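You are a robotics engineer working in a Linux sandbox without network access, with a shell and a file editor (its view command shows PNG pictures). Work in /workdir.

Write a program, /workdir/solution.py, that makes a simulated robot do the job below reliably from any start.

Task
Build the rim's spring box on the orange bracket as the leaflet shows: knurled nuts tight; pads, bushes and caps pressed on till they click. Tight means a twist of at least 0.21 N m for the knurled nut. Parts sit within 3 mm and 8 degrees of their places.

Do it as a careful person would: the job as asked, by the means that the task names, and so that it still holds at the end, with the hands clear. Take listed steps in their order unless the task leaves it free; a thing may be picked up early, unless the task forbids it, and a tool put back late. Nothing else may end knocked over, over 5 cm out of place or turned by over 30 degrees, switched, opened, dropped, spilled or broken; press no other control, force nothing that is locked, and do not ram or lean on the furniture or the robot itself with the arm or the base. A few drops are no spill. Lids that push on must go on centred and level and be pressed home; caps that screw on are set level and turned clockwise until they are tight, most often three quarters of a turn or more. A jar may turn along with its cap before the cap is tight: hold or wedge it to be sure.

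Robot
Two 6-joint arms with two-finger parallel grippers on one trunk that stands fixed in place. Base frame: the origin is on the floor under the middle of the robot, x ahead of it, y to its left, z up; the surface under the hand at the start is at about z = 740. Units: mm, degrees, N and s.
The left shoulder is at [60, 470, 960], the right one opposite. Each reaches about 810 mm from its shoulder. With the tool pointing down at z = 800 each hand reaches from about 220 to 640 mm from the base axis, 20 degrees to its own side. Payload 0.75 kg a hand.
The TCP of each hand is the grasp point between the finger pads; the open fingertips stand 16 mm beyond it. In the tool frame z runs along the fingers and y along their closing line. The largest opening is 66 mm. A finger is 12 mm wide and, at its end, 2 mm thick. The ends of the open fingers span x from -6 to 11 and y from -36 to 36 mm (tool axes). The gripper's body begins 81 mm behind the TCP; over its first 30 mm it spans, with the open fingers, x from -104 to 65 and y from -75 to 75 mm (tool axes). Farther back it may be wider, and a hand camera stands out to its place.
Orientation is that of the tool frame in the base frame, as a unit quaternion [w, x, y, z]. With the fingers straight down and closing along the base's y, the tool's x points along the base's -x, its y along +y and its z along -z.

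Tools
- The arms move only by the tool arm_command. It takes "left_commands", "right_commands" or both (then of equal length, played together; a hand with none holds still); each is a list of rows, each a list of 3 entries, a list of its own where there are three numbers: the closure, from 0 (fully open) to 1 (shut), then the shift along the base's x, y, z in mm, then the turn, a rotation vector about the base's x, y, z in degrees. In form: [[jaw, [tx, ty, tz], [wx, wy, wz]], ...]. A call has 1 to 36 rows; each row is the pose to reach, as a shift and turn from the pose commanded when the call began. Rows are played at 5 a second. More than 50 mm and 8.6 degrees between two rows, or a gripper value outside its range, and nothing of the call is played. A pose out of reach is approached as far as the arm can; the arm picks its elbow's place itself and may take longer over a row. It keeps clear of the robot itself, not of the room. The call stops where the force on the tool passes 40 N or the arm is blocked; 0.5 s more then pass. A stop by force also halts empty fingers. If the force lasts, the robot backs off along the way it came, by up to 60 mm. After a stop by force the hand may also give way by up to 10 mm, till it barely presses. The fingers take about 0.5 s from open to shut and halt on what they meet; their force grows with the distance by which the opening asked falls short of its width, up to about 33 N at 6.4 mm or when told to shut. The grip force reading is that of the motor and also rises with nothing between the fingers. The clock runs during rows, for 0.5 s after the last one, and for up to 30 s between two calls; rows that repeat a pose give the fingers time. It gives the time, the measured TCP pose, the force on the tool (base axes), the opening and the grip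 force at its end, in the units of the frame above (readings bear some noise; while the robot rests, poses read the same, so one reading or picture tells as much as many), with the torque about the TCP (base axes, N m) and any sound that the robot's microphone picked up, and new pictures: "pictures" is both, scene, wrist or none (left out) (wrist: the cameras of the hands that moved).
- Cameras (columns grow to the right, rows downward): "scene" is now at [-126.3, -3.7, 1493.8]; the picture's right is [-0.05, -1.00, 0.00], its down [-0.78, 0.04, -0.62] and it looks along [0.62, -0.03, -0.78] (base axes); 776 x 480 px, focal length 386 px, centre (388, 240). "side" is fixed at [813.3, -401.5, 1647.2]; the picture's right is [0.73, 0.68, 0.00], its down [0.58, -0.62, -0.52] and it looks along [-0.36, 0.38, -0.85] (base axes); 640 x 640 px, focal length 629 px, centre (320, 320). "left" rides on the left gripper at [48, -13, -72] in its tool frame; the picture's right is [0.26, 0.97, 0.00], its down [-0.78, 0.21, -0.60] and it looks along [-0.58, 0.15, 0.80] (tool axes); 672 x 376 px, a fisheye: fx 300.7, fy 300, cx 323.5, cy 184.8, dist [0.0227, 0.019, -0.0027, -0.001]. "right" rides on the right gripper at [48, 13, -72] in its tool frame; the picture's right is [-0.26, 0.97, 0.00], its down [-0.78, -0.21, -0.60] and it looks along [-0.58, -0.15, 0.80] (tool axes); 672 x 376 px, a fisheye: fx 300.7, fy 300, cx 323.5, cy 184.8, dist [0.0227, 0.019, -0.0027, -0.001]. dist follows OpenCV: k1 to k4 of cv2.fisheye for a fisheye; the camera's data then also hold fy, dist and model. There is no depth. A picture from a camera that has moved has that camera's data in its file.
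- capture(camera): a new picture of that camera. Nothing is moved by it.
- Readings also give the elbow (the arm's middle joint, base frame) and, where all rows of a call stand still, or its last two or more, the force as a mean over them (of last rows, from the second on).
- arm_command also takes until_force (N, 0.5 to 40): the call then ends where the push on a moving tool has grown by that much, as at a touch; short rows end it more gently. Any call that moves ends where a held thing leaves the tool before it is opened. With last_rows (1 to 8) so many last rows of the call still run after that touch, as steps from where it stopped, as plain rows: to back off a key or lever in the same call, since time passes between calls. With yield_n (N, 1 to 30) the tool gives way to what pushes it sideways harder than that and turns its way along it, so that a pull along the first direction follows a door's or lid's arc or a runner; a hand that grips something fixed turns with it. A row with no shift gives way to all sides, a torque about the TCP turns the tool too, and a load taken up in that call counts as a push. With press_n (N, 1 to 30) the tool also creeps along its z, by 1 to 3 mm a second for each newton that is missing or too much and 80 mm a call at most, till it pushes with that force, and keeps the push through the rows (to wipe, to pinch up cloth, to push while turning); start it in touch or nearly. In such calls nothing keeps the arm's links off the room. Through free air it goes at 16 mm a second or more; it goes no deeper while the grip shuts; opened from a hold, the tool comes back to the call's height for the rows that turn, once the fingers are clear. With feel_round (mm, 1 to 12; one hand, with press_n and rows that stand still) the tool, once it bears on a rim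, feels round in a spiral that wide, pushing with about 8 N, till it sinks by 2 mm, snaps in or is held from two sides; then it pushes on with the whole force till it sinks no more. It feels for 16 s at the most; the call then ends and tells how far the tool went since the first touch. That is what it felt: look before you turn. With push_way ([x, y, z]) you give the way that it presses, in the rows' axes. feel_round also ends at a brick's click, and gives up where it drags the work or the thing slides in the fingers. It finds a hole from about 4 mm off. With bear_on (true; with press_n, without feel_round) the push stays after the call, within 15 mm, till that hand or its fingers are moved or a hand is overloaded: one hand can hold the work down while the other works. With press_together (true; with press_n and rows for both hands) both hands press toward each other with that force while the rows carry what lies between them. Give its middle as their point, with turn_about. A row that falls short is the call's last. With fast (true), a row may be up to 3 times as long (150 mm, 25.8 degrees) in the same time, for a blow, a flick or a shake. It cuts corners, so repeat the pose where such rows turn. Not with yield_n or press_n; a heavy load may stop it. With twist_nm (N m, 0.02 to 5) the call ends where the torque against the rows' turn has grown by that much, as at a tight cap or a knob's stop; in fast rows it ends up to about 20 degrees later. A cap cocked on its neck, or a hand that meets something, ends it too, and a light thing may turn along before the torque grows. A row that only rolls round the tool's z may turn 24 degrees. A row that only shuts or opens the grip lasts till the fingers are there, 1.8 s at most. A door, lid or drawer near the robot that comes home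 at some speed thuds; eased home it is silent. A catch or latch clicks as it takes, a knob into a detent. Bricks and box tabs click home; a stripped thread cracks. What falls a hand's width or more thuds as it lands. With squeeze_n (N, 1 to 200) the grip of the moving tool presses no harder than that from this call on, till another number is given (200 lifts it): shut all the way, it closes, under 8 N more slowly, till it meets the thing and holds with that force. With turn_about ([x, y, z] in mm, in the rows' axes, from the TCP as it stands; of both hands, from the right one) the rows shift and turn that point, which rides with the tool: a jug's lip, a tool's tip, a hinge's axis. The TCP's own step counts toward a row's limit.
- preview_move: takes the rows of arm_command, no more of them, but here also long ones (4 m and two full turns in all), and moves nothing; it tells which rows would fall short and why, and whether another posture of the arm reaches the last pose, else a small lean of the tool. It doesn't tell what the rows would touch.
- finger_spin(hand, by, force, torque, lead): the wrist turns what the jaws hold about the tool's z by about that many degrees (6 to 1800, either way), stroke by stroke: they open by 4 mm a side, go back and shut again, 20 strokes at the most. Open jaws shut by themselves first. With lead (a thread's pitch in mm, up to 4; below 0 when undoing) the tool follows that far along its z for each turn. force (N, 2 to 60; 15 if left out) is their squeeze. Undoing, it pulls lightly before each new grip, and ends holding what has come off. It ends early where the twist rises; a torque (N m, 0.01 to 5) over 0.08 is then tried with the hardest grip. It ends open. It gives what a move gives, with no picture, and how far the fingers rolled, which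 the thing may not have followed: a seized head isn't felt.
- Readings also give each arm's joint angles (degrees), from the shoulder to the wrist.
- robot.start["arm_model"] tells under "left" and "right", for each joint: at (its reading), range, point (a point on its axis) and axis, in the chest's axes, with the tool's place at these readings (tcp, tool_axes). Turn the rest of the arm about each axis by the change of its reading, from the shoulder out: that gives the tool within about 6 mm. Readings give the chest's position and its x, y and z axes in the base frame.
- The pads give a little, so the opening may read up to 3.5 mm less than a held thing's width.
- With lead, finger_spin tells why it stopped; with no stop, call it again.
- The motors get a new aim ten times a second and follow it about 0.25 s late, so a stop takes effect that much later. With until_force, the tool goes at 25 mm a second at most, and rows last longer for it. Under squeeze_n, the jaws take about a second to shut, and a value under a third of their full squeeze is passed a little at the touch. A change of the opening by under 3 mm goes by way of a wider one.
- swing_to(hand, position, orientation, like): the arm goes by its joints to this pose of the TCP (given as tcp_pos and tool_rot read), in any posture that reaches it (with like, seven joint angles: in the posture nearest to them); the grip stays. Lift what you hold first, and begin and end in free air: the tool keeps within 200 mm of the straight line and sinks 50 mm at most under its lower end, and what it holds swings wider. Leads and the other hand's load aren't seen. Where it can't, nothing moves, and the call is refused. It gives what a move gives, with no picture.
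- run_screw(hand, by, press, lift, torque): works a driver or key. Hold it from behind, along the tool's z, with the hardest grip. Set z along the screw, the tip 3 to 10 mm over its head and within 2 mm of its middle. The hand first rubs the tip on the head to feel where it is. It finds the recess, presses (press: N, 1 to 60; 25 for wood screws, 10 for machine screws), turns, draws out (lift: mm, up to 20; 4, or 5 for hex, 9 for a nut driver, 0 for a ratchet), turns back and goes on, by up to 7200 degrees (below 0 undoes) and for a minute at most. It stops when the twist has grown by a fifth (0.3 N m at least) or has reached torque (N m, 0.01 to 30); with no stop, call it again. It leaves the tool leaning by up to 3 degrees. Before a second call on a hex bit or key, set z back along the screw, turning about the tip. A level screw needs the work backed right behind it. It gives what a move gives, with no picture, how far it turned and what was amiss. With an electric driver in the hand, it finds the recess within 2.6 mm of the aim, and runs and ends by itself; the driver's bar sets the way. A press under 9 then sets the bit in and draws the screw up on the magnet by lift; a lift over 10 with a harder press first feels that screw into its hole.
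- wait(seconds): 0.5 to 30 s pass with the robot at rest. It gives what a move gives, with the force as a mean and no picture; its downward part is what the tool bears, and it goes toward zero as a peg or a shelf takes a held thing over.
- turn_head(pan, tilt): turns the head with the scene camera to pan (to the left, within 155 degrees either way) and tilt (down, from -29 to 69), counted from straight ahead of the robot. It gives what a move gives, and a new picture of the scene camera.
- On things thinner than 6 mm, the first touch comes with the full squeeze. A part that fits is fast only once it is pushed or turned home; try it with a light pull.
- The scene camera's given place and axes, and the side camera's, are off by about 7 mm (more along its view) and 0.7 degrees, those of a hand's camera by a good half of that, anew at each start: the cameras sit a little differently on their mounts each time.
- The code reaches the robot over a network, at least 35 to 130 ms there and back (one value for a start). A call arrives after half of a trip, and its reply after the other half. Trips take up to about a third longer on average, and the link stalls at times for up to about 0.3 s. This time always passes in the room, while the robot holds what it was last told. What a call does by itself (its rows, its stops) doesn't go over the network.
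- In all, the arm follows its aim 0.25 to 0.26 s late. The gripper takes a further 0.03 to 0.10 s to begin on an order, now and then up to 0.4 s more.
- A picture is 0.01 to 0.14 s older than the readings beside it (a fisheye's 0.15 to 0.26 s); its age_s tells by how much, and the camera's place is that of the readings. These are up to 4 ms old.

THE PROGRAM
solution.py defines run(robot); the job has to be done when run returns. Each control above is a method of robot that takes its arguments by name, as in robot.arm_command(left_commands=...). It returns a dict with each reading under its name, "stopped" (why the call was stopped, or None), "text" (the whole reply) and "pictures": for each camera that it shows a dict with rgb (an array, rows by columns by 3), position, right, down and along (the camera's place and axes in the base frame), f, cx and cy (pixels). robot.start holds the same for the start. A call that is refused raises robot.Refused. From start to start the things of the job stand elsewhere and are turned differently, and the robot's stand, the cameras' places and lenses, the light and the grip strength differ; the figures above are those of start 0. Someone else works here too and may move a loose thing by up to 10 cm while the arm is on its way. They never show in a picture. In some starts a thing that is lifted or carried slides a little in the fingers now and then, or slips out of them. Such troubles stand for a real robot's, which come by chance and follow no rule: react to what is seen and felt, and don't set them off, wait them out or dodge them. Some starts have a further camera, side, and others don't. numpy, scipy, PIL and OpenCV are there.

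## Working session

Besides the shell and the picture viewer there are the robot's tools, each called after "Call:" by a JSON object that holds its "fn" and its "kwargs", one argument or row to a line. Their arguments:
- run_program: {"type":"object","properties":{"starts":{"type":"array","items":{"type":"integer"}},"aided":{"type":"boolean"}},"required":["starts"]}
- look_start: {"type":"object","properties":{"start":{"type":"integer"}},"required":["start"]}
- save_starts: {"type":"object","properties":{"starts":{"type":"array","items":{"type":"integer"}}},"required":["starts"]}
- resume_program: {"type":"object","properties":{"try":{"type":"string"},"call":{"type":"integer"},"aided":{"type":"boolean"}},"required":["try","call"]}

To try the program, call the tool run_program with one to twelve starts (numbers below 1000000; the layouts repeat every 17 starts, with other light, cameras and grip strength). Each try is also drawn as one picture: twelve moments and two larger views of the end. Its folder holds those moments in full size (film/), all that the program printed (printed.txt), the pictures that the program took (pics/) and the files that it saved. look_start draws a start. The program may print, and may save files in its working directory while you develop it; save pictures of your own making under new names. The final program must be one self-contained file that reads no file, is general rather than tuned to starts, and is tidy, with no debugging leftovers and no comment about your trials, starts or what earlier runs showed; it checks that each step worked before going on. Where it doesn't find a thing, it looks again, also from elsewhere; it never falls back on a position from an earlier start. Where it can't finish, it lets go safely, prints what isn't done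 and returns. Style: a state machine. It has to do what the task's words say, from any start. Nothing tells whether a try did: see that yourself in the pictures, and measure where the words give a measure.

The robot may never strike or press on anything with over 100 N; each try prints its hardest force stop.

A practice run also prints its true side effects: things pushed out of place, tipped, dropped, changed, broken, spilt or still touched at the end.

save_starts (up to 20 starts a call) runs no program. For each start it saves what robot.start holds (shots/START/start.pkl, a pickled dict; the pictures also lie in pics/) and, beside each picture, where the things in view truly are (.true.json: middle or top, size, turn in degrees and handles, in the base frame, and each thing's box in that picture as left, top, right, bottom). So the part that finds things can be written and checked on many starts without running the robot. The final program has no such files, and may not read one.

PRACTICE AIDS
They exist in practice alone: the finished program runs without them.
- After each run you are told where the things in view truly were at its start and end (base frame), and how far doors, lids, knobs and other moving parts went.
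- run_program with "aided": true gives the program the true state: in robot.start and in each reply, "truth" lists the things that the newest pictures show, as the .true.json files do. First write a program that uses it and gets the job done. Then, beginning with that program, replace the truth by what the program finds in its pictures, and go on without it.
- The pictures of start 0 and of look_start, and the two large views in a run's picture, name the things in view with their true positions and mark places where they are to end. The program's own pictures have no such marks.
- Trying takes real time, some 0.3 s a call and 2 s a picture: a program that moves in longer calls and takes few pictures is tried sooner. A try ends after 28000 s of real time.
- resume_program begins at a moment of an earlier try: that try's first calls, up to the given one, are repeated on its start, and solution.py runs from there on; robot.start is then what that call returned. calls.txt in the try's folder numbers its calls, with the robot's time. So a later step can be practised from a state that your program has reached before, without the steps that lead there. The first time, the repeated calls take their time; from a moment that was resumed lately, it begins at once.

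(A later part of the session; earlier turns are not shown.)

```bash
cd /workdir; W=190 ./L 047_start23 "FETCH washer" "play|settle|sight|CKPT" | sed -n '1,/FETCH washer.*NOPE/p' | awk '$1<760' | grep -v "^[0-9]* part \[" | cut -c1-200 | head -70
```

```text
563 ==== FETCH washer
563 hold washer tool [0. 0. 90.] 12.0
570 gap 22.8 33.1
570 off [0. -0.2 1.2]
571 off [-0.3 -0.3 1.2]
571 in hand washer [-0.5 -0. 0.1 -0. 0.1 0.] 0.92
572 ==== FIT washer
572 place [0. -0.1 60.] 6.0
574 in hand washer [0.1 -0.1 -0.4 -0. 0.5 0.] 0.79
577 in hand washer [0.1 -0.1 -0. -0. 0. 0.] 0.87
577 line up 2.3 9.3 [0.2 -0.1 -0.2]
582 in hand washer [0. -0.1 -0. -0. 0. 0.] 0.85
582 line up 0.5 6.6 [0.6 0. 0.]
583 dip [2.1 -0.3 20.1] [-1.8, -2.5, 1.1]
584 push 5 4.7 [2.3 -0.2 19.2] [0.7 0.6 0.] [-4.5, -6.4, 4.7]
584 MISSED at [2.3 -0.2 19.2]
585 SAID the right tool went since the first touch: [0.4, -0.1, -4.5] | stopped in row 3 (right hand): it sank and bears again, or is held from two sides; the commanded pose is now the measu
585 felt [2.6 -0.7 14.7]
586 in hand washer [0.9 -0. 0.1 -0. 0.1 0.] 0.36
586 ==== FIX washer
587 feed 0.0 [3.7 -0.2 8.9] [-0.2 -0.7 0.] [1.7, 2.2, 17.3]
590 ==== SECURE washer
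590 ==== CHECK washer
592 INSPECT washer [0.1 0.2 6.3 -0. -0. -0.] 0.24 0.22 TRUE [329.0,9.0,845.0]T56 [523.0,-227.0,761.0]
592 TROUBLE the washer is not on its seat
592 ==== RECOVER washer
597 ==== SEARCH washer
599 INSPECT washer [0. 0.1 13.4 -0. 0. 0.] 0.41 0.51 TRUE [329.0,9.0,845.0]T56 [523.0,-227.0,761.0]
599 ==== SECURE washer
601 pinch gap 25.5 [25.5 25.5 79.2]
608 pinch gap 24.9 [23.8 33.1 79.]
610 ==== CHECK washer
612 INSPECT washer [-0.1 -0. -1.9 0. -0. -0.] 0.29 0.05 TRUE [329.0,7.0,845.0]T58 [523.0,-227.0,761.0]
612 TROUBLE the washer is not on its seat
612 ==== RECOVER washer
617 ==== SEARCH washer
619 INSPECT washer [-0. 0.1 15.1 -0. 0. 0.] 0.26 0.4 TRUE [329.0,7.0,845.0]T58 [523.0,-227.0,761.0]
622 survey bracket [312.9 -12.4] -1.1 0.59 0.79
622 survey right tray [525. -239.] -6.0 0.74 0.95
622 survey left tray [482. 317.6] -8.6 0.86 0.94
622 survey rack [691.5 -204.] -1.8 0.74 0.87
622 HUNT washer [337.2 17. 95.9] [(0.34, [405.0, 10.0, 0.0]), (0.34, [445.0, -180.0, 0.0]), (0.34, [440.0, -235.0, 0.0]), (0.32, [605.0, -135.0, 0.0])] v298_head
624 LOOK FOR washer [405. 10. 0.] 125 [(np.float64(0.44), 'bracket', [337.0, -18.0, 25.0], [-0.0, 0.0, 1.0]), (np.float64(0.29), 'table', [600.0, -136.0, 1.0], [-0.0, -0.0, 1.0]), (np.float6
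627 LOOK FOR washer [337.2 -18.5 25.] 60.5 [] TRUE [329.0,7.0,845.0]T58 [523.0,-227.0,761.0] v302_hunt
630 LOOK FOR washer [337.2 17. 95.9] 125 [(np.float64(0.76), 'bracket', [360.0, -6.0, 25.0], [-0.0, 0.0, 1.0]), (np.float64(0.5), 'table', [477.0, -122.0, 1.0], [-0.0, 0.0, 1.0]), (np.float6
633 LOOK FOR washer [360.1 -6.2 25.1] 60.5 [] TRUE [329.0,7.0,845.0]T58 [523.0,-227.0,761.0] v306_hunt
635 LOOK FOR washer [476.8 -121.8 0.9] 60.5 [] TRUE [329.0,7.0,845.0]T58 [523.0,-227.0,761.0] v308_hunt
637 LOOK FOR washer [445. -180. 0.] 125 [(np.float64(0.79), 'bracket', [364.0, 40.0, 25.0], [0.0, -0.0, 1.0]), (np.float64(0.48), 'table', [542.0, -127.0, 1.0], [-0.0, -0.0, 1.0]), (np.float
640 LOOK FOR washer [363.8 39.8 25.4] 60.5 [] TRUE [329.0,7.0,845.0]T58 [523.0,-227.0,761.0] v312_hunt
643 LOOK FOR washer [542.1 -126.6 0.9] 60.5 [] TRUE [329.0,7.0,845.0]T58 [523.0,-227.0,761.0] v314_hunt
645 LOOK FOR washer [440. -235. 0.] 125 [(np.float64(1.02), 'bracket', [359.0, -94.0, 5.0], [0.0, 0.0, 1.0]), (np.float64(0.43), 'table', [693.0, -307.0, 1.0], [0.0, -0.0, 1.0]), (np.float64
647 LOOK FOR washer [359.4 -94. 4.8] 60.5 [] TRUE [329.0,7.0,845.0]T58 [523.0,-227.0,761.0] v318_hunt
649 LOOK FOR washer [692.6 -306.6 1.1] 60.5 [(np.float64(-0.23), 'table', [684.0, -296.0, 1.0], [0.0, -0.0, 1.0])] TRUE [329.0,7.0,845.0]T58 [523.0,-227.0,761.0] v320_hunt
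651 LOOK FOR washer [605. -135. 0.] 125 [(np.float64(0.01), 'table', [604.0, -126.0, 1.0], [-0.0, 0.0, 1.0]), (np.float64(-0.15), 'table', [657.0, -236.0, 1.0], [0.0, 0.0, 1.0]), (np.float64
653 LOOK FOR washer [330. -220. 0.] 125 [(np.float64(0.5), 'table', [638.0, -144.0, 1.0], [0.0, 0.0, 1.0]), (np.float64(0.45), 'table', [216.0, 84.0, 0.0], [0.0, 0.0, 1.0]), (np.float64(0.09
655 LOOK FOR washer [638.3 -143.7 1.3] 60.5 [] TRUE [329.0,7.0,845.0]T58 [523.0,-227.0,761.0] v326_hunt
658 LOOK FOR washer [215.9 84.1 0.1] 60.5 [] TRUE [329.0,7.0,845.0]T58 [523.0,-227.0,761.0] v328_hunt
661 LOOK FOR washer [560. -220. 0.] 125 [(np.float64(0.11), 'rack', [718.0, -62.0, 13.0], [-0.0, -0.0, 1.0]), (np.float64(0.0), 'table', [656.0, -191.0, 1.0], [0.0, -0.0, 1.0]), (np.float64(
663 LOOK FOR washer [330. -1. 0.] 125 [(np.float64(1.2), 'right tray', [527.0, -216.0, 13.0], [0.0, -0.0, 1.0]), (np.float64(0.15), 'table', [596.0, -135.0, 1.0], [-0.0, -0.0, 1.0]), (np.flo
665 LOOK FOR washer [527.3 -215.7 13.2] 60.5 [] TRUE [329.0,7.0,845.0]T58 [523.0,-227.0,761.0] v334_hunt
667 LOOK FOR washer [560. -1. 0.] 125 [(np.float64(0.53), 'table', [663.0, -201.0, 1.0], [0.0, 0.0, 1.0]), (np.float64(0.1), 'table', [600.0, -139.0, 1.0], [-0.0, 0.0, 1.0]), (np.float64(-0.
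669 LOOK FOR washer [662.7 -201.2 0.9] 60.5 [] TRUE [329.0,7.0,845.0]T58 [523.0,-227.0,761.0] v338_hunt
672 LOOK FOR washer [330. 220. 0.] 125 [(np.float64(0.52), 'table', [675.0, -183.0, 3.0], [0.0, -0.0, 1.0]), (np.float64(0.49), 'table', [554.0, -120.0, 1.0], [-0.0, -0.0, 1.0]), (np.float64
675 LOOK FOR washer [675.1 -183.3 3.5] 60.5 [] TRUE [329.0,7.0,845.0]T58 [523.0,-227.0,761.0] v342_hunt
677 LOOK FOR washer [553.8 -120.3 0.6] 60.5 [(np.float64(-0.18), 'table', [538.0, -119.0, 1.0], [0.0, 0.0, 1.0])] TRUE [329.0,7.0,845.0]T58 [523.0,-227.0,761.0] v344_hunt
680 LOOK FOR washer [560. 220. 0.] 125 [(np.float64(-0.13), 'table', [531.0, 229.0, 1.0], [-0.0, 0.0, 1.0]), (np.float64(-0.14), 'table', [535.0, 255.0, 1.0], [0.0, -0.0, 1.0]), (np.float64(
680 ==== SECURE washer
680 ==== CHECK washer
682 TROUBLE the bracket is not where it was
682 ==== RECOVER washer
```

```bash
cd /workdir; W=190 ./L 047_start23 "FIT washer" "CKPT" | awk '$1>=577 && $1<593' | cut -c1-170; for f in runs/04[57]*/log.txt; do awk '/==== FIT/{p=$NF} /line up/{lu=$0} / dip \[/{if(p=="washer"||p=="keeper"||p=="nut"){sub(/.*line up/,"",lu); s=$0; sub(/.* dip/,"",s); print p, lu, s}}' $f; done | sed 's/  */ /g' | awk '$1=="washer"' | cut -c1-90
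```

```text
577 sight bracket [-0. -0.3 -0.2 -0.2 -0.1 -0.] share 0.81 322 v280_bracket
577 part [0.1 -0.1 -0. -0. 0. 0.] share 0.87 cover 0.76 68 v281_part
577 in hand washer [0.1 -0.1 -0. -0. 0. 0.] 0.87
577 line up 2.3 9.3 [0.2 -0.1 -0.2]
577 settle [1.3 -1.8 2.5] 2.4 2.3 tilt 0.3
578 play 3 cmd [61.4 44.6 55.3 -1. 76.7 0.9] q [61.1 44.8 56.2 -0.2 76.5 0.] sag [0.1 -0.2 -0.9 -0.9 -0.1 0.6] 560 [0.1, -0.3, -1.8]
578 settle [1.4 -0.4 2.7] 1.5 2.7 tilt 0.9
579 play 3 cmd [61.2 44.6 55.3 -0.6 76.7 0.7] q [61. 44.8 55.6 0.3 77.2 -0.] sag [0.1 -0.2 -0.9 -1. -0.1 0.7] 561 [-3.7, -5.3, -1.6]
579 settle [0.7 0.1 5.2] 0.8 5.2 tilt 1.3
580 play 8 cmd [61.7 46. 55.4 -2.3 76.2 1.4] q [61.3 45.2 56.4 -1.4 75.9 0.9] sag [0.1 -0.2 -0.9 -1. -0.4 0.6] 559 [0.8, 1.9, 2.1]
580 settle [3.5 -1.2 -2.5] 3.8 -2.4 tilt 0.7
581 play 3 cmd [61.6 45.1 55.1 -1. 76.7 0.8] q [61.3 45.2 55.6 -0.3 77. 0.3] sag [0.3 -0.1 -1.3 -0.8 0.2 0.4] 561 [-2.6, -4.3, -0.7]
581 settle [-0.1 0.7 1.5] 0.5 1.6 tilt 0.8
582 sight bracket [-0.7 1.2 1.9 0.2 0.1 -0.] share 0.81 321 v282_bracket
582 part [0. -0.1 -0. -0. 0. 0.] share 0.85 cover 0.77 66 v283_part
582 in hand washer [0. -0.1 -0. -0. 0. 0.] 0.85
582 line up 0.5 6.6 [0.6 0. 0.]
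583 play 5 cmd [61.6 47.1 54.3 -1.1 76.8 0.7] q [61.3 46.2 55.3 -0.2 76.7 0.2] sag [0.3 -0.1 -1.3 -0.8 -0.2 0.4] 562 [-1.8, -2.5, 1.1]
583 dip [2.1 -0.3 20.1] [-1.8, -2.5, 1.1]
584 play 4 cmd [61.6 47.5 54.5 -1.1 76.9 0.7] q [61.3 46.5 54.8 -0.2 77.1 0.2] sag [0.3 -0.1 -1.3 -0.8 -0.2 0.4] 563 [-4.5, -6.4, 4.7]
584 push 5 4.7 [2.3 -0.2 19.2] [0.7 0.6 0.] [-4.5, -6.4, 4.7]
584 MISSED at [2.3 -0.2 19.2]
585 SAID the right tool went since the first touch: [0.4, -0.1, -4.5] | stopped in row 3 (right hand): it sank and bears again, or is held from two sides; the commanded p
585 felt [2.6 -0.7 14.7]
586 sight bracket [0. -1.2 -1.3 0. -0.1 0.2] share 0.78 298 v284_bracket
586 part [0.9 -0. 0.1 -0. 0.1 0.] share 0.36 cover 0.53 27 v285_part
586 part [4.2 -0. 0.3 0. -0.1 0.] share 0.27 cover 0.47 20 v286_part
586 in hand washer [0.9 -0. 0.1 -0. 0.1 0.] 0.36
586 ==== FIX washer
587 play 7 cmd [61.9 47.2 58.2 -2. 71.8 0.9] q [61.6 46.1 57.8 -1.2 73. 0.7] sag [0.3 -0.1 -1.3 -0.8 -0.2 0.4] 556 [1.7, 2.2, 17.3]
587 feed 0.0 [3.7 -0.2 8.9] [-0.2 -0.7 0.] [1.7, 2.2, 17.3]
588 play 3 cmd [61.9 46.6 57.4 -2. 72.3 1.] q [61.6 46.2 57.8 -1.2 73. 0.7] sag [0.3 -0.1 -1.3 -0.8 -0.2 0.4] 556 [-3.1, -6.4, 8.0]
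589 play 3 cmd [61.9 46.6 57.4 -2. 72.3 1.] q [61.6 46.9 57.8 -1.1 73.1 0.6] sag [0.3 -0.1 -1.3 -0.8 -0.2 0.4] 556 [-1.0, -2.0, 0.7]
590 play 3 cmd [61.8 46.7 56.5 -2. 73. 1.1] q [61.6 46.9 57.8 -1.1 73.3 0.5] sag [0.3 -0.1 -1.3 -0.8 -0.2 0.4] 557 [-3.9, -6.4, -0.3]
590 ==== SECURE washer
590 ==== CHECK washer
591 play 8 cmd [61.8 43.6 52.2 -1.7 79.4 0.7] q [61.5 45.5 53.3 -1.1 79.8 0.5] sag [0.3 -0.1 -1.3 -0.8 -0.2 0.4] 565 [0.4, 1.7, -2.2]
592 sight bracket [-0.7 -1.3 -0.2 -0.2 0.1 -0.1] share 0.75 364 v287_bracket
592 part [0.1 0.2 6.3 -0. -0. -0.] share 0.24 cover 0.22 17 v288_part
592 INSPECT washer [0.1 0.2 6.3 -0. -0. -0.] 0.24 0.22 TRUE [329.0,9.0,845.0]T56 [523.0,-227.0,761.0]
592 TROUBLE the washer is not on its seat
592 ==== RECOVER washer
washer 0.3 7.6 [ 0.9 -0.5 -0. ] [-0.6 -0.7 19.7] [-1.2, 0.0, 2.4]
washer 0.1 7.9 [ 0.2 -0.2 0.2] [-0.5 0.1 19.8] [0.9, 0.4, 1.9]
washer 0.7 13.1 [ 0.2 -0.2 -0.4] [ 0.7 -0.2 20.8] [1.1, 0.7, 3.1]
washer 0.3 10.2 [ 0.8 -0. 0.2] [ 1.5 -0.4 19.7] [0.0, -0.1, 3.2]
washer 0.7 10.6 [ 0.6 -0.1 0.3] [-0.8 -0.2 18. ] [-2.5, -3.7, 1.8]
washer 0.3 5.7 [ 0.2 0.2 -0.2] [-0.9 -0.5 16.9] [-3.8, -6.1, 0.2]
washer 0.3 13.2 [ 0.1 -0.2 -0.2] [-0. -0.3 15.2] [-3.0, -6.4, 1.1]
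washer 0.5 8.6 [0.2 0.2 0. ] [-0.1 -0.2 19.6] [-1.7, -3.1, 1.7]
washer 0.7 8.5 [ 0.2 0.2 -0.2] [-0. -0.2 19.7] [1.6, 1.5, 2.9]
washer 0.2 4.8 [0.5 0.2 0.3] [-0.9 -0.5 19.7] [-2.8, -4.1, 2.6]
washer 0.8 8.7 [0.1 0.2 0.1] [-0.4 0.4 20.2] [-0.2, -1.0, 3.2]
washer 0.8 5.8 [-0.1 -0.6 -0.1] [-0.1 -0.6 18.3] [-0.7, -0.9, 2.0]
washer 0.8 4.7 [ 0. -0.3 0. ] [-0.9 -0.4 21.3] [-2.7, -7.1, 1.2]
washer 0.4 8.2 [ 1. -0.2 -0. ] [-0.1 -0.2 18.2] [-0.4, -1.3, 1.9]
washer 0.5 4.5 [ 0.4 -0.1 0.2] [-1. 0.5 20. ] [-3.0, -5.7, 3.5]
washer 1.1 7.5 [-0.4 -0.4 0. ] [ 0.6 -1. 19.1] [0.3, 1.2, 1.6]
washer 0.6 9.1 [ 0.6 -0.1 0.1] [-0.5 0.3 19.5] [-3.3, -7.2, 0.9]
washer 0.5 8.2 [ 0. -0.1 -0.2] [ 1. -0.2 20. ] [0.7, 0.6, 3.8]
washer 0.3 7.2 [0. 0.1 0.1] [ 1.2 0.4 21.1] [-1.3, -2.8, 1.7]
washer 0.4 7.4 [0.4 0.1 0.4] [ 0.2 -0. 19.9] [-0.2, -1.2, 1.5]
washer 0.6 8.1 [0.5 0.2 0.3] [-0.2 0.4 20.7] [-1.4, -1.5, 1.4]
washer 0.8 9.8 [ 0.3 -0.3 -0.3] [ 0.4 0.3 17.7] [-2.8, -3.6, 1.0]
washer 0.7 7.5 [ 0.1 0.3 -0.1] [ 0.4 -0. 17.1] [-5.6, -9.8, -0.6]
washer 0.7 8.7 [-0.2 -0.3 0.4] [-0.3 -0.1 17.1] [-1.7, -3.9, 1.3]
washer 0.8 9.3 [ 0.1 -0.1 -0.4] [ 1.3 0. 19.2] [-0.3, -0.6, 2.3]
washer 0.4 6.1 [ 0.6 0.2 -0.2] [ 1. 0.4 19. ] [0.7, 0.3, 2.4]
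washer 0.6 8.6 [ 0.5 -0.1 -0.1] [-0.3 -0.4 18.8] [-0.9, -3.3, 1.4]
washer 0.2 7.3 [0.2 0.1 0.3] [-0.5 -0. 17.6] [-3.3, -5.8, 1.5]
washer 0.5 6.6 [0.6 0. 0. ] [ 2.1 -0.3 20.1] [-1.8, -2.5, 1.1]
washer 0.7 9.6 [ 0.2 -0.1 0.3] [-0.5 0.2 19.2] [-1.4, -3.4, 2.5]
washer 0.3 7.8 [0.4 0.1 0.2] [-0.5 -0.2 20.6] [0.0, 1.3, 2.1]
washer 0.6 5.9 [ 0.2 -0.2 0.1] [-1. -0.1 18.5] [-1.5, 0.0, 2.4]
washer 0.6 8.6 [ 0.3 -0.1 -0. ] [ 0.1 -0.3 18.3] [1.0, 2.8, 1.4]
washer 0.2 7.6 [-0. -0.1 0. ] [-0.3 -0.3 19.2] [-2.1, -3.0, 1.8]
washer 0.6 7.1 [-0.4 0. -0.1] [-0.1 -0.6 19.8] [0.1, 0.7, 2.1]
washer 0.3 9.1 [0.2 0.1 0.3] [-1.2 0.4 20.5] [-4.9, -5.6, 3.9]
washer 0.4 3.1 [ 0.1 0. -0. ] [ 0.4 -0.4 19.9] [-0.3, -1.9, 0.9]
washer 0.7 8.8 [ 0.6 -0.3 -0. ] [ 0.6 -0.5 17.8] [-0.8, -0.6, 1.8]
washer 0.7 11.1 [ 0.3 -0.3 -0.3] [ 0.2 0.6 22.8] [0.8, 1.8, 2.0]
washer 0.1 7.5 [0.1 0.1 0.4] [-0.5 -0.2 18. ] [-3.4, -3.5, 0.4]
```

```bash
cd /workdir; W=230 ./L 047_start25 "FETCH pin" "play|settle|sight|CKPT" | grep -v "^[0-9]* part \[" | sed 's/np.float64//g; s/; the commanded pose is now the measured one//' | cut -c1-210 | head -90
```

```text
244 ==== FETCH pin
249 hold pin tool [-23.5 -23.5 87.8] 12.0
257 gap 9.1 33.2
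257 off [-0.1 2. -1.1]
258 in hand pin [0.4 -0.1 -0.1 -0. -0. 0.3] 0.85
259 ==== FIT pin
259 place [-0. -0. 90.3] 2.0
261 in hand pin [2.3 -0. -1.6 -0. 0.1 -0.1] 0.85
263 in hand pin [0. 0.1 -0.1 0. -0. -0.2] 0.91
263 line up 0.8 10.8 [-1.3 0.4 0.3]
264 feed -47.5 [1.9 0.5 -53.6] [0.3 0.8 0.5] [-3.1, -9.4, 0.6]
265 push 5 10.4 [1.1 -0.7 -50.3] [0.1 0.5 0.3] [-4.1, -11.0, 0.6]
265 MISSED at [1.1 -0.7 -50.3]
266 SAID the right tool went since the first touch: [1.6, 8.5, 0.3] | stopped in row 3 (right hand): it sank and bears again, or is held from two sides
266 felt [1.5 -2.8 -41.8]
267 in hand pin [-0.1 0.1 -0.4 0. -0.3 -0.1] 0.81
267 ==== FIX pin
268 feed -32.1 [3.3 -0.3 -37.2] [0.3 0.9 0.4] [-2.2, -4.7, 2.0]
269 feed -16.0 [4.6 -1.4 -25.5] [0.6 1.4 0.8] [-2.2, -7.2, 0.1]
270 in hand pin [-0.8 0.1 -1.2 0. -1.6 1.] 0.69
274 ==== SECURE pin
277 INSPECT pin [0.9 0.3 -66.5 -0. -1. 0.] 0.84 0.33 TRUE [254.0,-108.0,767.0]T85
286 push pin [-0.9 1.8 -92.9] [-2.4, -2.5, 1.3] TRUE [254.0,-108.0,766.0]T83
288 push pin [-3.7 2.2 -74.7] [-2.6, -3.1, 1.3] TRUE [254.0,-108.0,766.0]T83
290 push pin [-3. 2.2 -55.8] [-1.5, -3.6, 3.0] TRUE [254.0,-108.0,765.0]T81
292 push pin [-3.1 1.2 -36.6] [-1.8, -5.7, 4.8] TRUE [254.0,-108.0,764.0]T80
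294 push pin [-2.3 -2.4 -14.9] [-0.2, -3.0, 6.0] TRUE [253.0,-108.0,763.0]T78
296 push pin [-1.7 -1.9 0.] [-0.4, -4.8, 9.0] TRUE [252.0,-101.0,764.0]T81
297 SAID stopped in row 3 (right hand): the held thing left the tool
297 TROUBLE the right arm was stopped in row 3 (right hand): the held thing left the tool
297 ==== RECOVER pin
302 ==== SEARCH pin
304 INSPECT pin [-1.3 0.5 -44.3 -0.4 -1. -0.] 0.42 0.85 TRUE [253.0,-102.0,766.0]T83
304 ==== SECURE pin
307 INSPECT pin [-0.4 0. -48.2 -0. -0.8 -0.] 0.81 0.45 TRUE [253.0,-102.0,766.0]T83
318 push pin [-2.7 1.1 -43.7] [-1.6, -4.3, 1.9] TRUE [253.0,-102.0,765.0]T82
320 push pin [-1.7 1.4 -26.6] [-0.9, -3.6, 5.0] TRUE [253.0,-102.0,764.0]T80
322 push pin [-0.9 0.3 -11.2] [-1.7, -7.3, 8.8] TRUE [253.0,-102.0,762.0]T78
324 push pin [-0.4 1.2 -0.7] [-1.8, -7.7, 7.5] TRUE [254.0,-102.0,764.0]T80
327 ==== CHECK pin
329 INSPECT pin [-0. 0. -0.9 -0. 0. 0.] 0.22 0.12 TRUE [251.0,-115.0,761.0]T80
329 TROUBLE the pin is not on its seat
329 ==== RECOVER pin
334 ==== SEARCH pin
336 INSPECT pin [-1.3 0.5 -44.3 -0.3 -0.8 -0.] 0.44 0.85 TRUE [251.0,-115.0,761.0]T80
336 ==== SECURE pin
339 INSPECT pin [-0.7 -0. -49.4 0. -0.2 -0.] 0.75 0.44 TRUE [251.0,-115.0,761.0]T80
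349 push pin [-2.2 1.4 -44.5] [-1.3, -2.5, 1.1] TRUE [251.0,-115.0,761.0]T80
351 push pin [-2.8 2.1 -27.9] [-2.4, -4.9, 2.7] TRUE [251.0,-114.0,761.0]T79
353 push pin [0.6 -1.9 -11.4] [-2.3, -9.8, 12.9] TRUE [251.0,-110.0,762.0]T79
355 push pin [4. -4.3 -0.8] [-3.1, -12.8, 17.6] TRUE [252.0,-107.0,762.0]T79
358 ==== CHECK pin
360 INSPECT pin [-0. 0. -1. -0. -0. -0.] 0.25 0.14 TRUE [251.0,-107.0,762.0]T79
360 TROUBLE the pin is not on its seat
360 ==== RECOVER pin
365 ==== SEARCH pin
367 INSPECT pin [-1.3 0.5 -45. -0.3 -0.9 -0.] 0.51 0.86 TRUE [251.0,-107.0,762.0]T79
367 ==== SECURE pin
370 INSPECT pin [-0.8 -0.1 -49.5 0. -0.6 0.] 0.71 0.47 TRUE [251.0,-107.0,762.0]T79
373 SAID right hand out of reach, approached as far as the arm can: row 7 (row 7: the arm would meet the robot's body; short by 4.0 mm and 0.0 degrees)
373 TROUBLE the right arm does not reach
373 ==== RECOVER pin
378 ==== SEARCH pin
380 INSPECT pin [-0.9 0.4 -45. -0.5 -1.2 0.] 0.32 0.62 TRUE [251.0,-107.0,762.0]T79
383 survey bracket [318.3 2.] -3.4 0.69 0.84
383 survey right tray [529.5 -212.9] -0.6 0.69 0.96
383 survey left tray [493. 282.9] -16.5 0.81 0.81
383 survey rack [692.5 -227.7] 8.8 0.72 0.92
383 HUNT pin [265.5 -55. 31.3] [(0.63, [270.0, -90.0, 0.0]), (0.59, [230.0, 50.0, 0.0]), (0.57, [230.0, 80.0, 0.0]), (0.65, [620.0, -175.0, 0.0])] v177_head
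385 LOOK FOR pin [270. -90. 0.] 125 [((0.83), 'table', [279.0, -22.0, 7.0], [0.0, 1.0, -0.0]), ((0.72), 'bracket', [393.0, -61.0, 11.0], [-0.0, 1.0, -0.0]), ((0.71), 'right tray', [576.0, -268.0, 19.0
387 LOOK FOR pin [279.3 -21.7 7.] 93.875 [((0.69), 'table', [281.0, -66.0, 7.0], [-0.0, 1.0, -0.0])] TRUE [251.0,-107.0,762.0]T79 v181_hunt
389 LOOK FOR pin [280.7 -65.5 7.1] 93.875 [((0.73), 'table', [274.0, -81.0, 7.0], [-0.0, 1.0, -0.0]), ((0.59), 'table', [274.0, -64.0, 7.0], [0.0, -1.0, -0.0])] TRUE [251.0,-107.0,762.0]T79 v183_hunt
389 ==== NEXT pin
389 ==== SURVEY pin
392 survey bracket [318.3 2.] -3.4 0.69 0.84
392 survey right tray [529.5 -212.9] -0.6 0.69 0.96
392 survey left tray [492.9 282.9] -16.5 0.81 0.81
392 survey rack [692.6 -227.7] 8.8 0.73 0.91
392 ==== NEXT pin
392 ==== BRING pin
392 drag left [0. 0. 0.]
399 gap 3.7
402 lag [303.1 -17.] [-3.4 -5.7 0.3 0. 0. 0.8] sag [0.3 0. -0.1 0.2 -0.4 0.6]
404 lag [300. -24.5] [-7.5 -4. 0.1 0. 0. -0.6] sag [0.8 -0.1 0.1 0.1 -0.6 0.8]
406 lag [300. -24.5] [-7.4 -3.9 -0.2 0. 0. -0.7] sag [1.2 -0. 0. 0.4 -0.5 0.7]
409 ==== SURVEY pin
412 survey bracket [319.4 -8.8] 0.3 0.71 0.81
412 survey right tray [529.5 -212.9] -0.7 0.69 0.96
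412 survey left tray [493. 282.8] -16.5 0.82 0.8
412 survey rack [692.6 -227.5] 8.7 0.73 0.89
```

View /workdir/runs/047_start25/film.png

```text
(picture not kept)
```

```bash
cd /workdir; for d in runs/045* runs/047*; do b=$(basename $d); echo "$b: $(W=110 ./L $b 'FIT pin$' 'play|settle|part \[' | sed -n '1,/INSPECT pin/p' | grep -E 'feed|push|felt|INSPECT|sight' | awk '/feed/{f=1} f' | sed -E 's/^[0-9]* //; s/sight bracket (\[[^ ]* [^ ]*) [^ ]* [^ ]* [^ ]* ([^ ]*\]).*/S\1 \2/; s/feed [^ ]* (\[[^]]*\]) \[[^]]*\] \[[^ ]* ([^ ]*) .*/F\1 \2/; s/push 5 ([^ ]*) (\[[^]]*\]).*/P\1 \2/; s/INSPECT pin \[[^ ]* [^ ]* ([^ ]*).*\]T/I \1 T/' | tr '\n' ' ')"; done 2>/dev/null | grep F | cut -c1-260
```

```text
045_start0: F[0.4 0.6 -47.4] -3.1, F[1. -0. -31.6] -4.8, F[1.1 0.5 -16.1] -4.7, F[0.7 0.1 0.5] -5.7, S[0.2 -2.3 0.2] S[5.1 -2.4 -1.1] S[-0.1 -0. 0.1] I -67.8 T88 
045_start1: F[-0.2 -0.3 -46.2] -4.2, F[0.4 0.4 -29.7] -4.8, F[0.9 0.2 -14.3] -4.7, F[0.9 -0.7 0.6] -4.6, S[-0.2 0.1 0.] S[2.2 -4.1 -0.4] S[-0.1 -0. 0.] I -71.9 T88 
045_start12: F[-0.5 0.2 -48.6] -4.7, F[1.3 0.1 -33.] -4.1, F[1.5 -0.5 -16.9] -4.7, F[0.5 -1.8 -2.] -8.2, S[1.7 3. 0.2] S[-3.2 0.5 -0.1] S[-0. 0.2 0.1] I -77.6 T88 
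045_start15: F[1.2 -0.3 -48.9] -4.5, F[0.9 -1. -34.] -3.9, F[0.5 -0.5 -16.4] -4.0, F[1.6 -0.8 0.1] -4.7, S[1.4 -0.5 0.] S[0.2 0.1 -0.5] S[-0.1 0.3 0.1] I -73.6 T88 
045_start16: F[0.3 0.2 -48.2] -4.2, F[1.1 0.9 -31.7] -5.1, F[1.1 1.5 -15.5] -5.2, F[0.7 1.7 -0.1] -6.0, S[-1.1 -2.1 -0.] S[2.2 -1.2 -0.5] S[0. 0.1 0.] I -69.4 T88 
045_start4: F[0. -0.8 -46.1] -3.1, F[-0.3 -0.6 -30.5] -4.3, F[0.3 0. -14.3] -5.3, F[0.8 0.5 -0.4] -4.3, S[-0.2 -1.1 -0.1] S[-2.4 -1.6 0.] S[-0.1 0.1 0.1] I -73.8 T88 
045_start5: F[-0.5 -1.8 -48.] -3.9, F[0.1 -1.8 -33.5] -5.0, F[-0. -2. -17.5] -5.2, F[-0. -1.9 -1.8] -6.6, S[2.8 -3.4 0.4] S[-15.8 8.9 1.1] S[-0.1 0.5 0.1] I -72. T88 
045_start7: F[0.4 -1.1 -47.1] -4.8, F[0.2 -1.5 -31.6] -5.6, F[1.3 -1.6 -16.] -5.1, F[0.5 -1.5 0.4] -4.4, S[0.6 -1.2 -0.1] S[3.6 -13.3 -1.2] S[0. 1.1 0.2] I -73.6 T88 
045_start9: F[-0.4 -0.5 -47.8] -4.6, F[-0.3 -0.3 -32.] -5.5, F[0.6 -1.2 -16.6] -4.9, F[0.4 -2.2 -1.9] -5.6, S[3.3 -3.3 0.3] S[-17.1 1.1 0.4] S[0.2 0.8 -0.] I -61.1 T88 
047_start18: F[0.6 -0.2 -48.6] -4.2, F[0.2 0.2 -33.2] -4.4, F[0.3 -0.8 -18.] -5.8, F[0.3 -0.8 -1.] -5.0, S[-0.2 -2.2 0.2] S[2. -3.6 -0.4] S[-0.1 -0.2 0.1] I -72.3 T88 
047_start19: F[-0.2 -0.4 -47.2] -5.1, F[0.2 1. -31.6] -4.6, F[0.5 0.6 -16.3] -5.6, F[1.8 0.6 -0.1] -6.4, S[-0.3 -2.5 -0.2] S[-6.3 3.4 0.2] S[-0.1 0.3 0.] I -73.5 T88 
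047_start20: F[0.5 -1.7 -49.] -4.8, F[2.1 -0.7 -33.8] -4.7, F[2.1 -1.2 -16.8] -5.8, F[2.6 -0.5 -2.8] -8.2, S[-0.7 -0.1 0.1] S[2.3 -1. -0.1] S[0.4 0.7 -0.] I -78.5 T88 
047_start21: F[-0. 0.4 -48.9] -3.9, F[-0.5 0.2 -34.8] -4.9, F[-0.2 -0.5 -17.4] -5.4, F[-0.8 -0.6 -1.5] -2.3, S[0.6 -0.3 0.1] S[-4.3 -2.3 0.1] S[-0.2 -0.1 0.] I -76.8 T88 
047_start22: F[-0.1 -0.9 -47.4] -4.9, F[0.1 -0. -31.5] -4.6, F[0. -0.7 -16.5] -5.7, F[0.5 -0.6 0.2] -5.7, S[1.9 -0.7 -0.] S[-15.5 8.8 1.] S[-0.3 0.5 0.2] I -61.4 T88 
047_start23: F[1.4 -1.5 -45.7] -3.4, F[0.7 -0.8 -29.7] -4.3, F[1.6 -0.7 -15.6] -5.4, F[1.3 -1.6 -2.] -6.4, S[0.3 0.3 1.2] S[3.2 -6.1 -0.5] S[-0.2 -0. 0.1] I -75.6 T88 
047_start24: F[1.1 1.2 -47.6] -4.8, F[1.7 1. -32.2] -5.0, F[1.7 0.9 -16.2] -4.5, F[1.7 1.1 -0.8] -4.7, S[-0.7 1.1 0.1] S[4.6 -10.7 -1.1] S[-0.2 -2. 0.2] I -76.9 T88 
047_start25: F[1.9 0.5 -53.6] -9.4, P10.4 [1.1 -0.7 -50.3] felt [1.5 -2.8 -41.8] S[4.3 5.6 -0.9] F[3.3 -0.3 -37.2] -4.7, F[4.6 -1.4 -25.5] -7.2, S[3.2 0.6 -0.2] S[-7.9 -4.3 -1.] S[-1.1 0.1 0.2] I -66.5 T85 
047_start27: F[0.5 -1.4 -47.4] -4.3, F[0. -1. -32.1] -4.5, F[0.7 -0.6 -15.3] -4.9, F[0.9 -0.3 0.1] -3.0, S[0.5 -0.3 0.1] S[-1.4 -0.1 -0.4] S[-0. 1.3 0.1] I -74.9 T88 
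047_start28: F[-0.2 0.8 -47.2] -4.4, F[0.3 -0.6 -31.6] -5.6, F[1. 0. -16.1] -5.2, F[0.8 -0.6 -1.2] -2.6, S[-0.2 -0.8 0.4] S[1.3 4.9 -0.2] S[-0. 0.5 0.1] I -76. T88 
047_start30: F[0.3 0.3 -46.7] -4.5, F[0.7 0.7 -30.7] -5.1, F[2.1 0.5 -15.4] -3.9, F[1.9 0.2 0.6] -4.8, S[0.1 -1.2 -0.1] S[-3.4 -7.1 -0.5] S[1. 0.3 -0.2] I -72.6 T88 
047_start31: F[-0.1 -0.6 -48.] -4.4, F[0.5 0. -32.9] -4.4, F[0.5 -0.2 -17.3] -5.1, F[1. 0.5 -1.3] -4.1, S[-0.8 -0.8 0.] S[3.2 4.1 -0.1] S[-0.2 0.4 0.1] I -76.2 T88 
```

```bash
cd /workdir; W=170 ./L 047_start31 "FETCH thread cap" "play|settle|sight|CKPT" | grep -v "^[0-9]* part \[" | sed 's/np.float64//g; s/; the commanded pose is now the measured one//' | cut -c1-150 | awk '$1<1100' | head -75
```

```text
966 ==== FETCH thread cap
968 hold thread cap tool [1.3 -4.9 30.] 20.0
975 gap 15.0 32.4
975 off [0.6 0.1 -0.]
976 off [0.5 -0.6 0.4]
976 in hand thread cap [-0.5 -0.1 -0.2 0. 0. -0.] 0.93
977 ==== FIT thread cap
977 place [2.4 -4.7 54.] 19.0
979 in hand thread cap [0.1 -0.1 -0.4 0. 0.1 -0.] 0.91
989 in hand thread cap [0.1 0. -0. 0. 0. -0.] 0.91
989 line up 7.6 -3.1 [-0.2 1.8 0.2]
999 in hand thread cap [-0. -0. -0. 0. -0. -0.] 0.91
999 line up 5.1 -3.0 [0.1 1.1 0.3]
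1009 in hand thread cap [-0.2 -0.1 0. -0. -0. 0.] 0.94
1009 line up 6.4 -3.7 [-0.1 1.6 -0.]
1019 in hand thread cap [-0. -0. -0. -0. -0. 0.] 0.46
1019 line up 6.3 -5.9 [-0.4 2.1 0.1]
1020 dip [-10.1 -0.9 5.4] [5.5, 6.1, 1.8]
1020 ==== FIX thread cap
1021 feed -2.0 [-7.9 -0.5 -4.3] [0.2 1.5 0.3] [-3.0, -6.6, 20.5]
1022 push 5 19.9 [-7.7 -0.3 -4.7] [-0.1 1.5 0.4] [-9.1, -14.6, 19.9]
1023 push 5 20.1 [-6.8 1.1 -7.7] [0.1 1.8 0.2] [-7.5, -10.5, 20.1]
1024 push 5 21.4 [-6.5 1. -8.] [0.1 1.5 0.3] [-6.5, -9.8, 21.4]
1025 push 5 25.9 [-6.4 1. -8.1] [-0.1 1.5 0.2] [-7.7, -10.8, 25.9]
1026 push 5 28.3 [-6.5 1. -8.1] [-0.1 1.7 0.3] [-9.0, -13.7, 28.3]
1027 push 5 38.1 [-6.3 0.9 -8.2] [0. 1.7 0.1] [-3.0, -4.7, 38.1]
1027 TROUBLE the thread cap does not click
1027 ==== RECOVER thread cap
1031 ==== FIT thread cap
1031 place [2.5 -4.8 54.] 19.0
1033 in hand thread cap [-1.6 -0. -1. 0. 0.1 -0.] 0.35
1043 in hand thread cap [-0. 0. -0. 0. 0. 0.] 0.27
1043 line up 6.5 1.0 [0.2 1.6 0.3]
1053 in hand thread cap [-0. 0. -0. 0. 0. 0.] 0.27
1053 line up 5.8 1.4 [0.1 1.1 -0.1]
1063 in hand thread cap [-0. 0. -0. 0. 0. 0.] 0.27
1063 line up 6.6 0.5 [-0.3 1.1 0.1]
1073 in hand thread cap [-0. 0. -0. 0. 0. 0.] 0.27
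1073 line up 8.0 -6.0 [-0.1 2. -0.3]
1074 dip [-15.5 -1.3 0.6] [3.4, 5.5, -1.3]
1074 ==== FIX thread cap
1075 feed -2.0 [-12.6 0.2 -13.2] [-0. 3.2 0.5] [-9.4, -14.6, 4.5]
1076 push 5 10.6 [-10. 0.4 -13.7] [0.1 2.7 0.5] [-5.4, -8.8, 10.6]
1077 push 5 14.3 [-9.9 0.4 -13.8] [-0.1 2.6 0.5] [-9.0, -14.0, 14.3]
1078 push 5 18.6 [-9.9 0.4 -13.9] [-0.1 2.9 0.5] [-6.1, -9.8, 18.6]
1079 push 5 23.9 [-9.8 0.3 -14.] [-0.1 2.7 0.5] [-4.3, -6.4, 23.9]
1080 push 5 22.3 [-9.6 0.3 -14.2] [-0.1 2.9 0.5] [-8.6, -16.0, 22.3]
1081 push 5 25.0 [-10.5 0. -16.3] [-0.3 3.1 0.5] [-9.0, -14.5, 25.0]
1082 push 5 27.8 [-10.8 0.1 -17.2] [-0.2 3.2 0.5] [-7.2, -9.4, 27.8]
1083 push 5 33.0 [-10.8 0. -17.5] [-0.2 3.2 0.5] [-7.9, -14.4, 33.0]
1083 TROUBLE the thread cap does not click
1083 ==== RECOVER thread cap
1092 laid [-5.5 -4.7 -3.4 -1.2 1.3 0.1] [-2.7, -1.3, 1.4]
1098 ==== SEARCH thread cap
```

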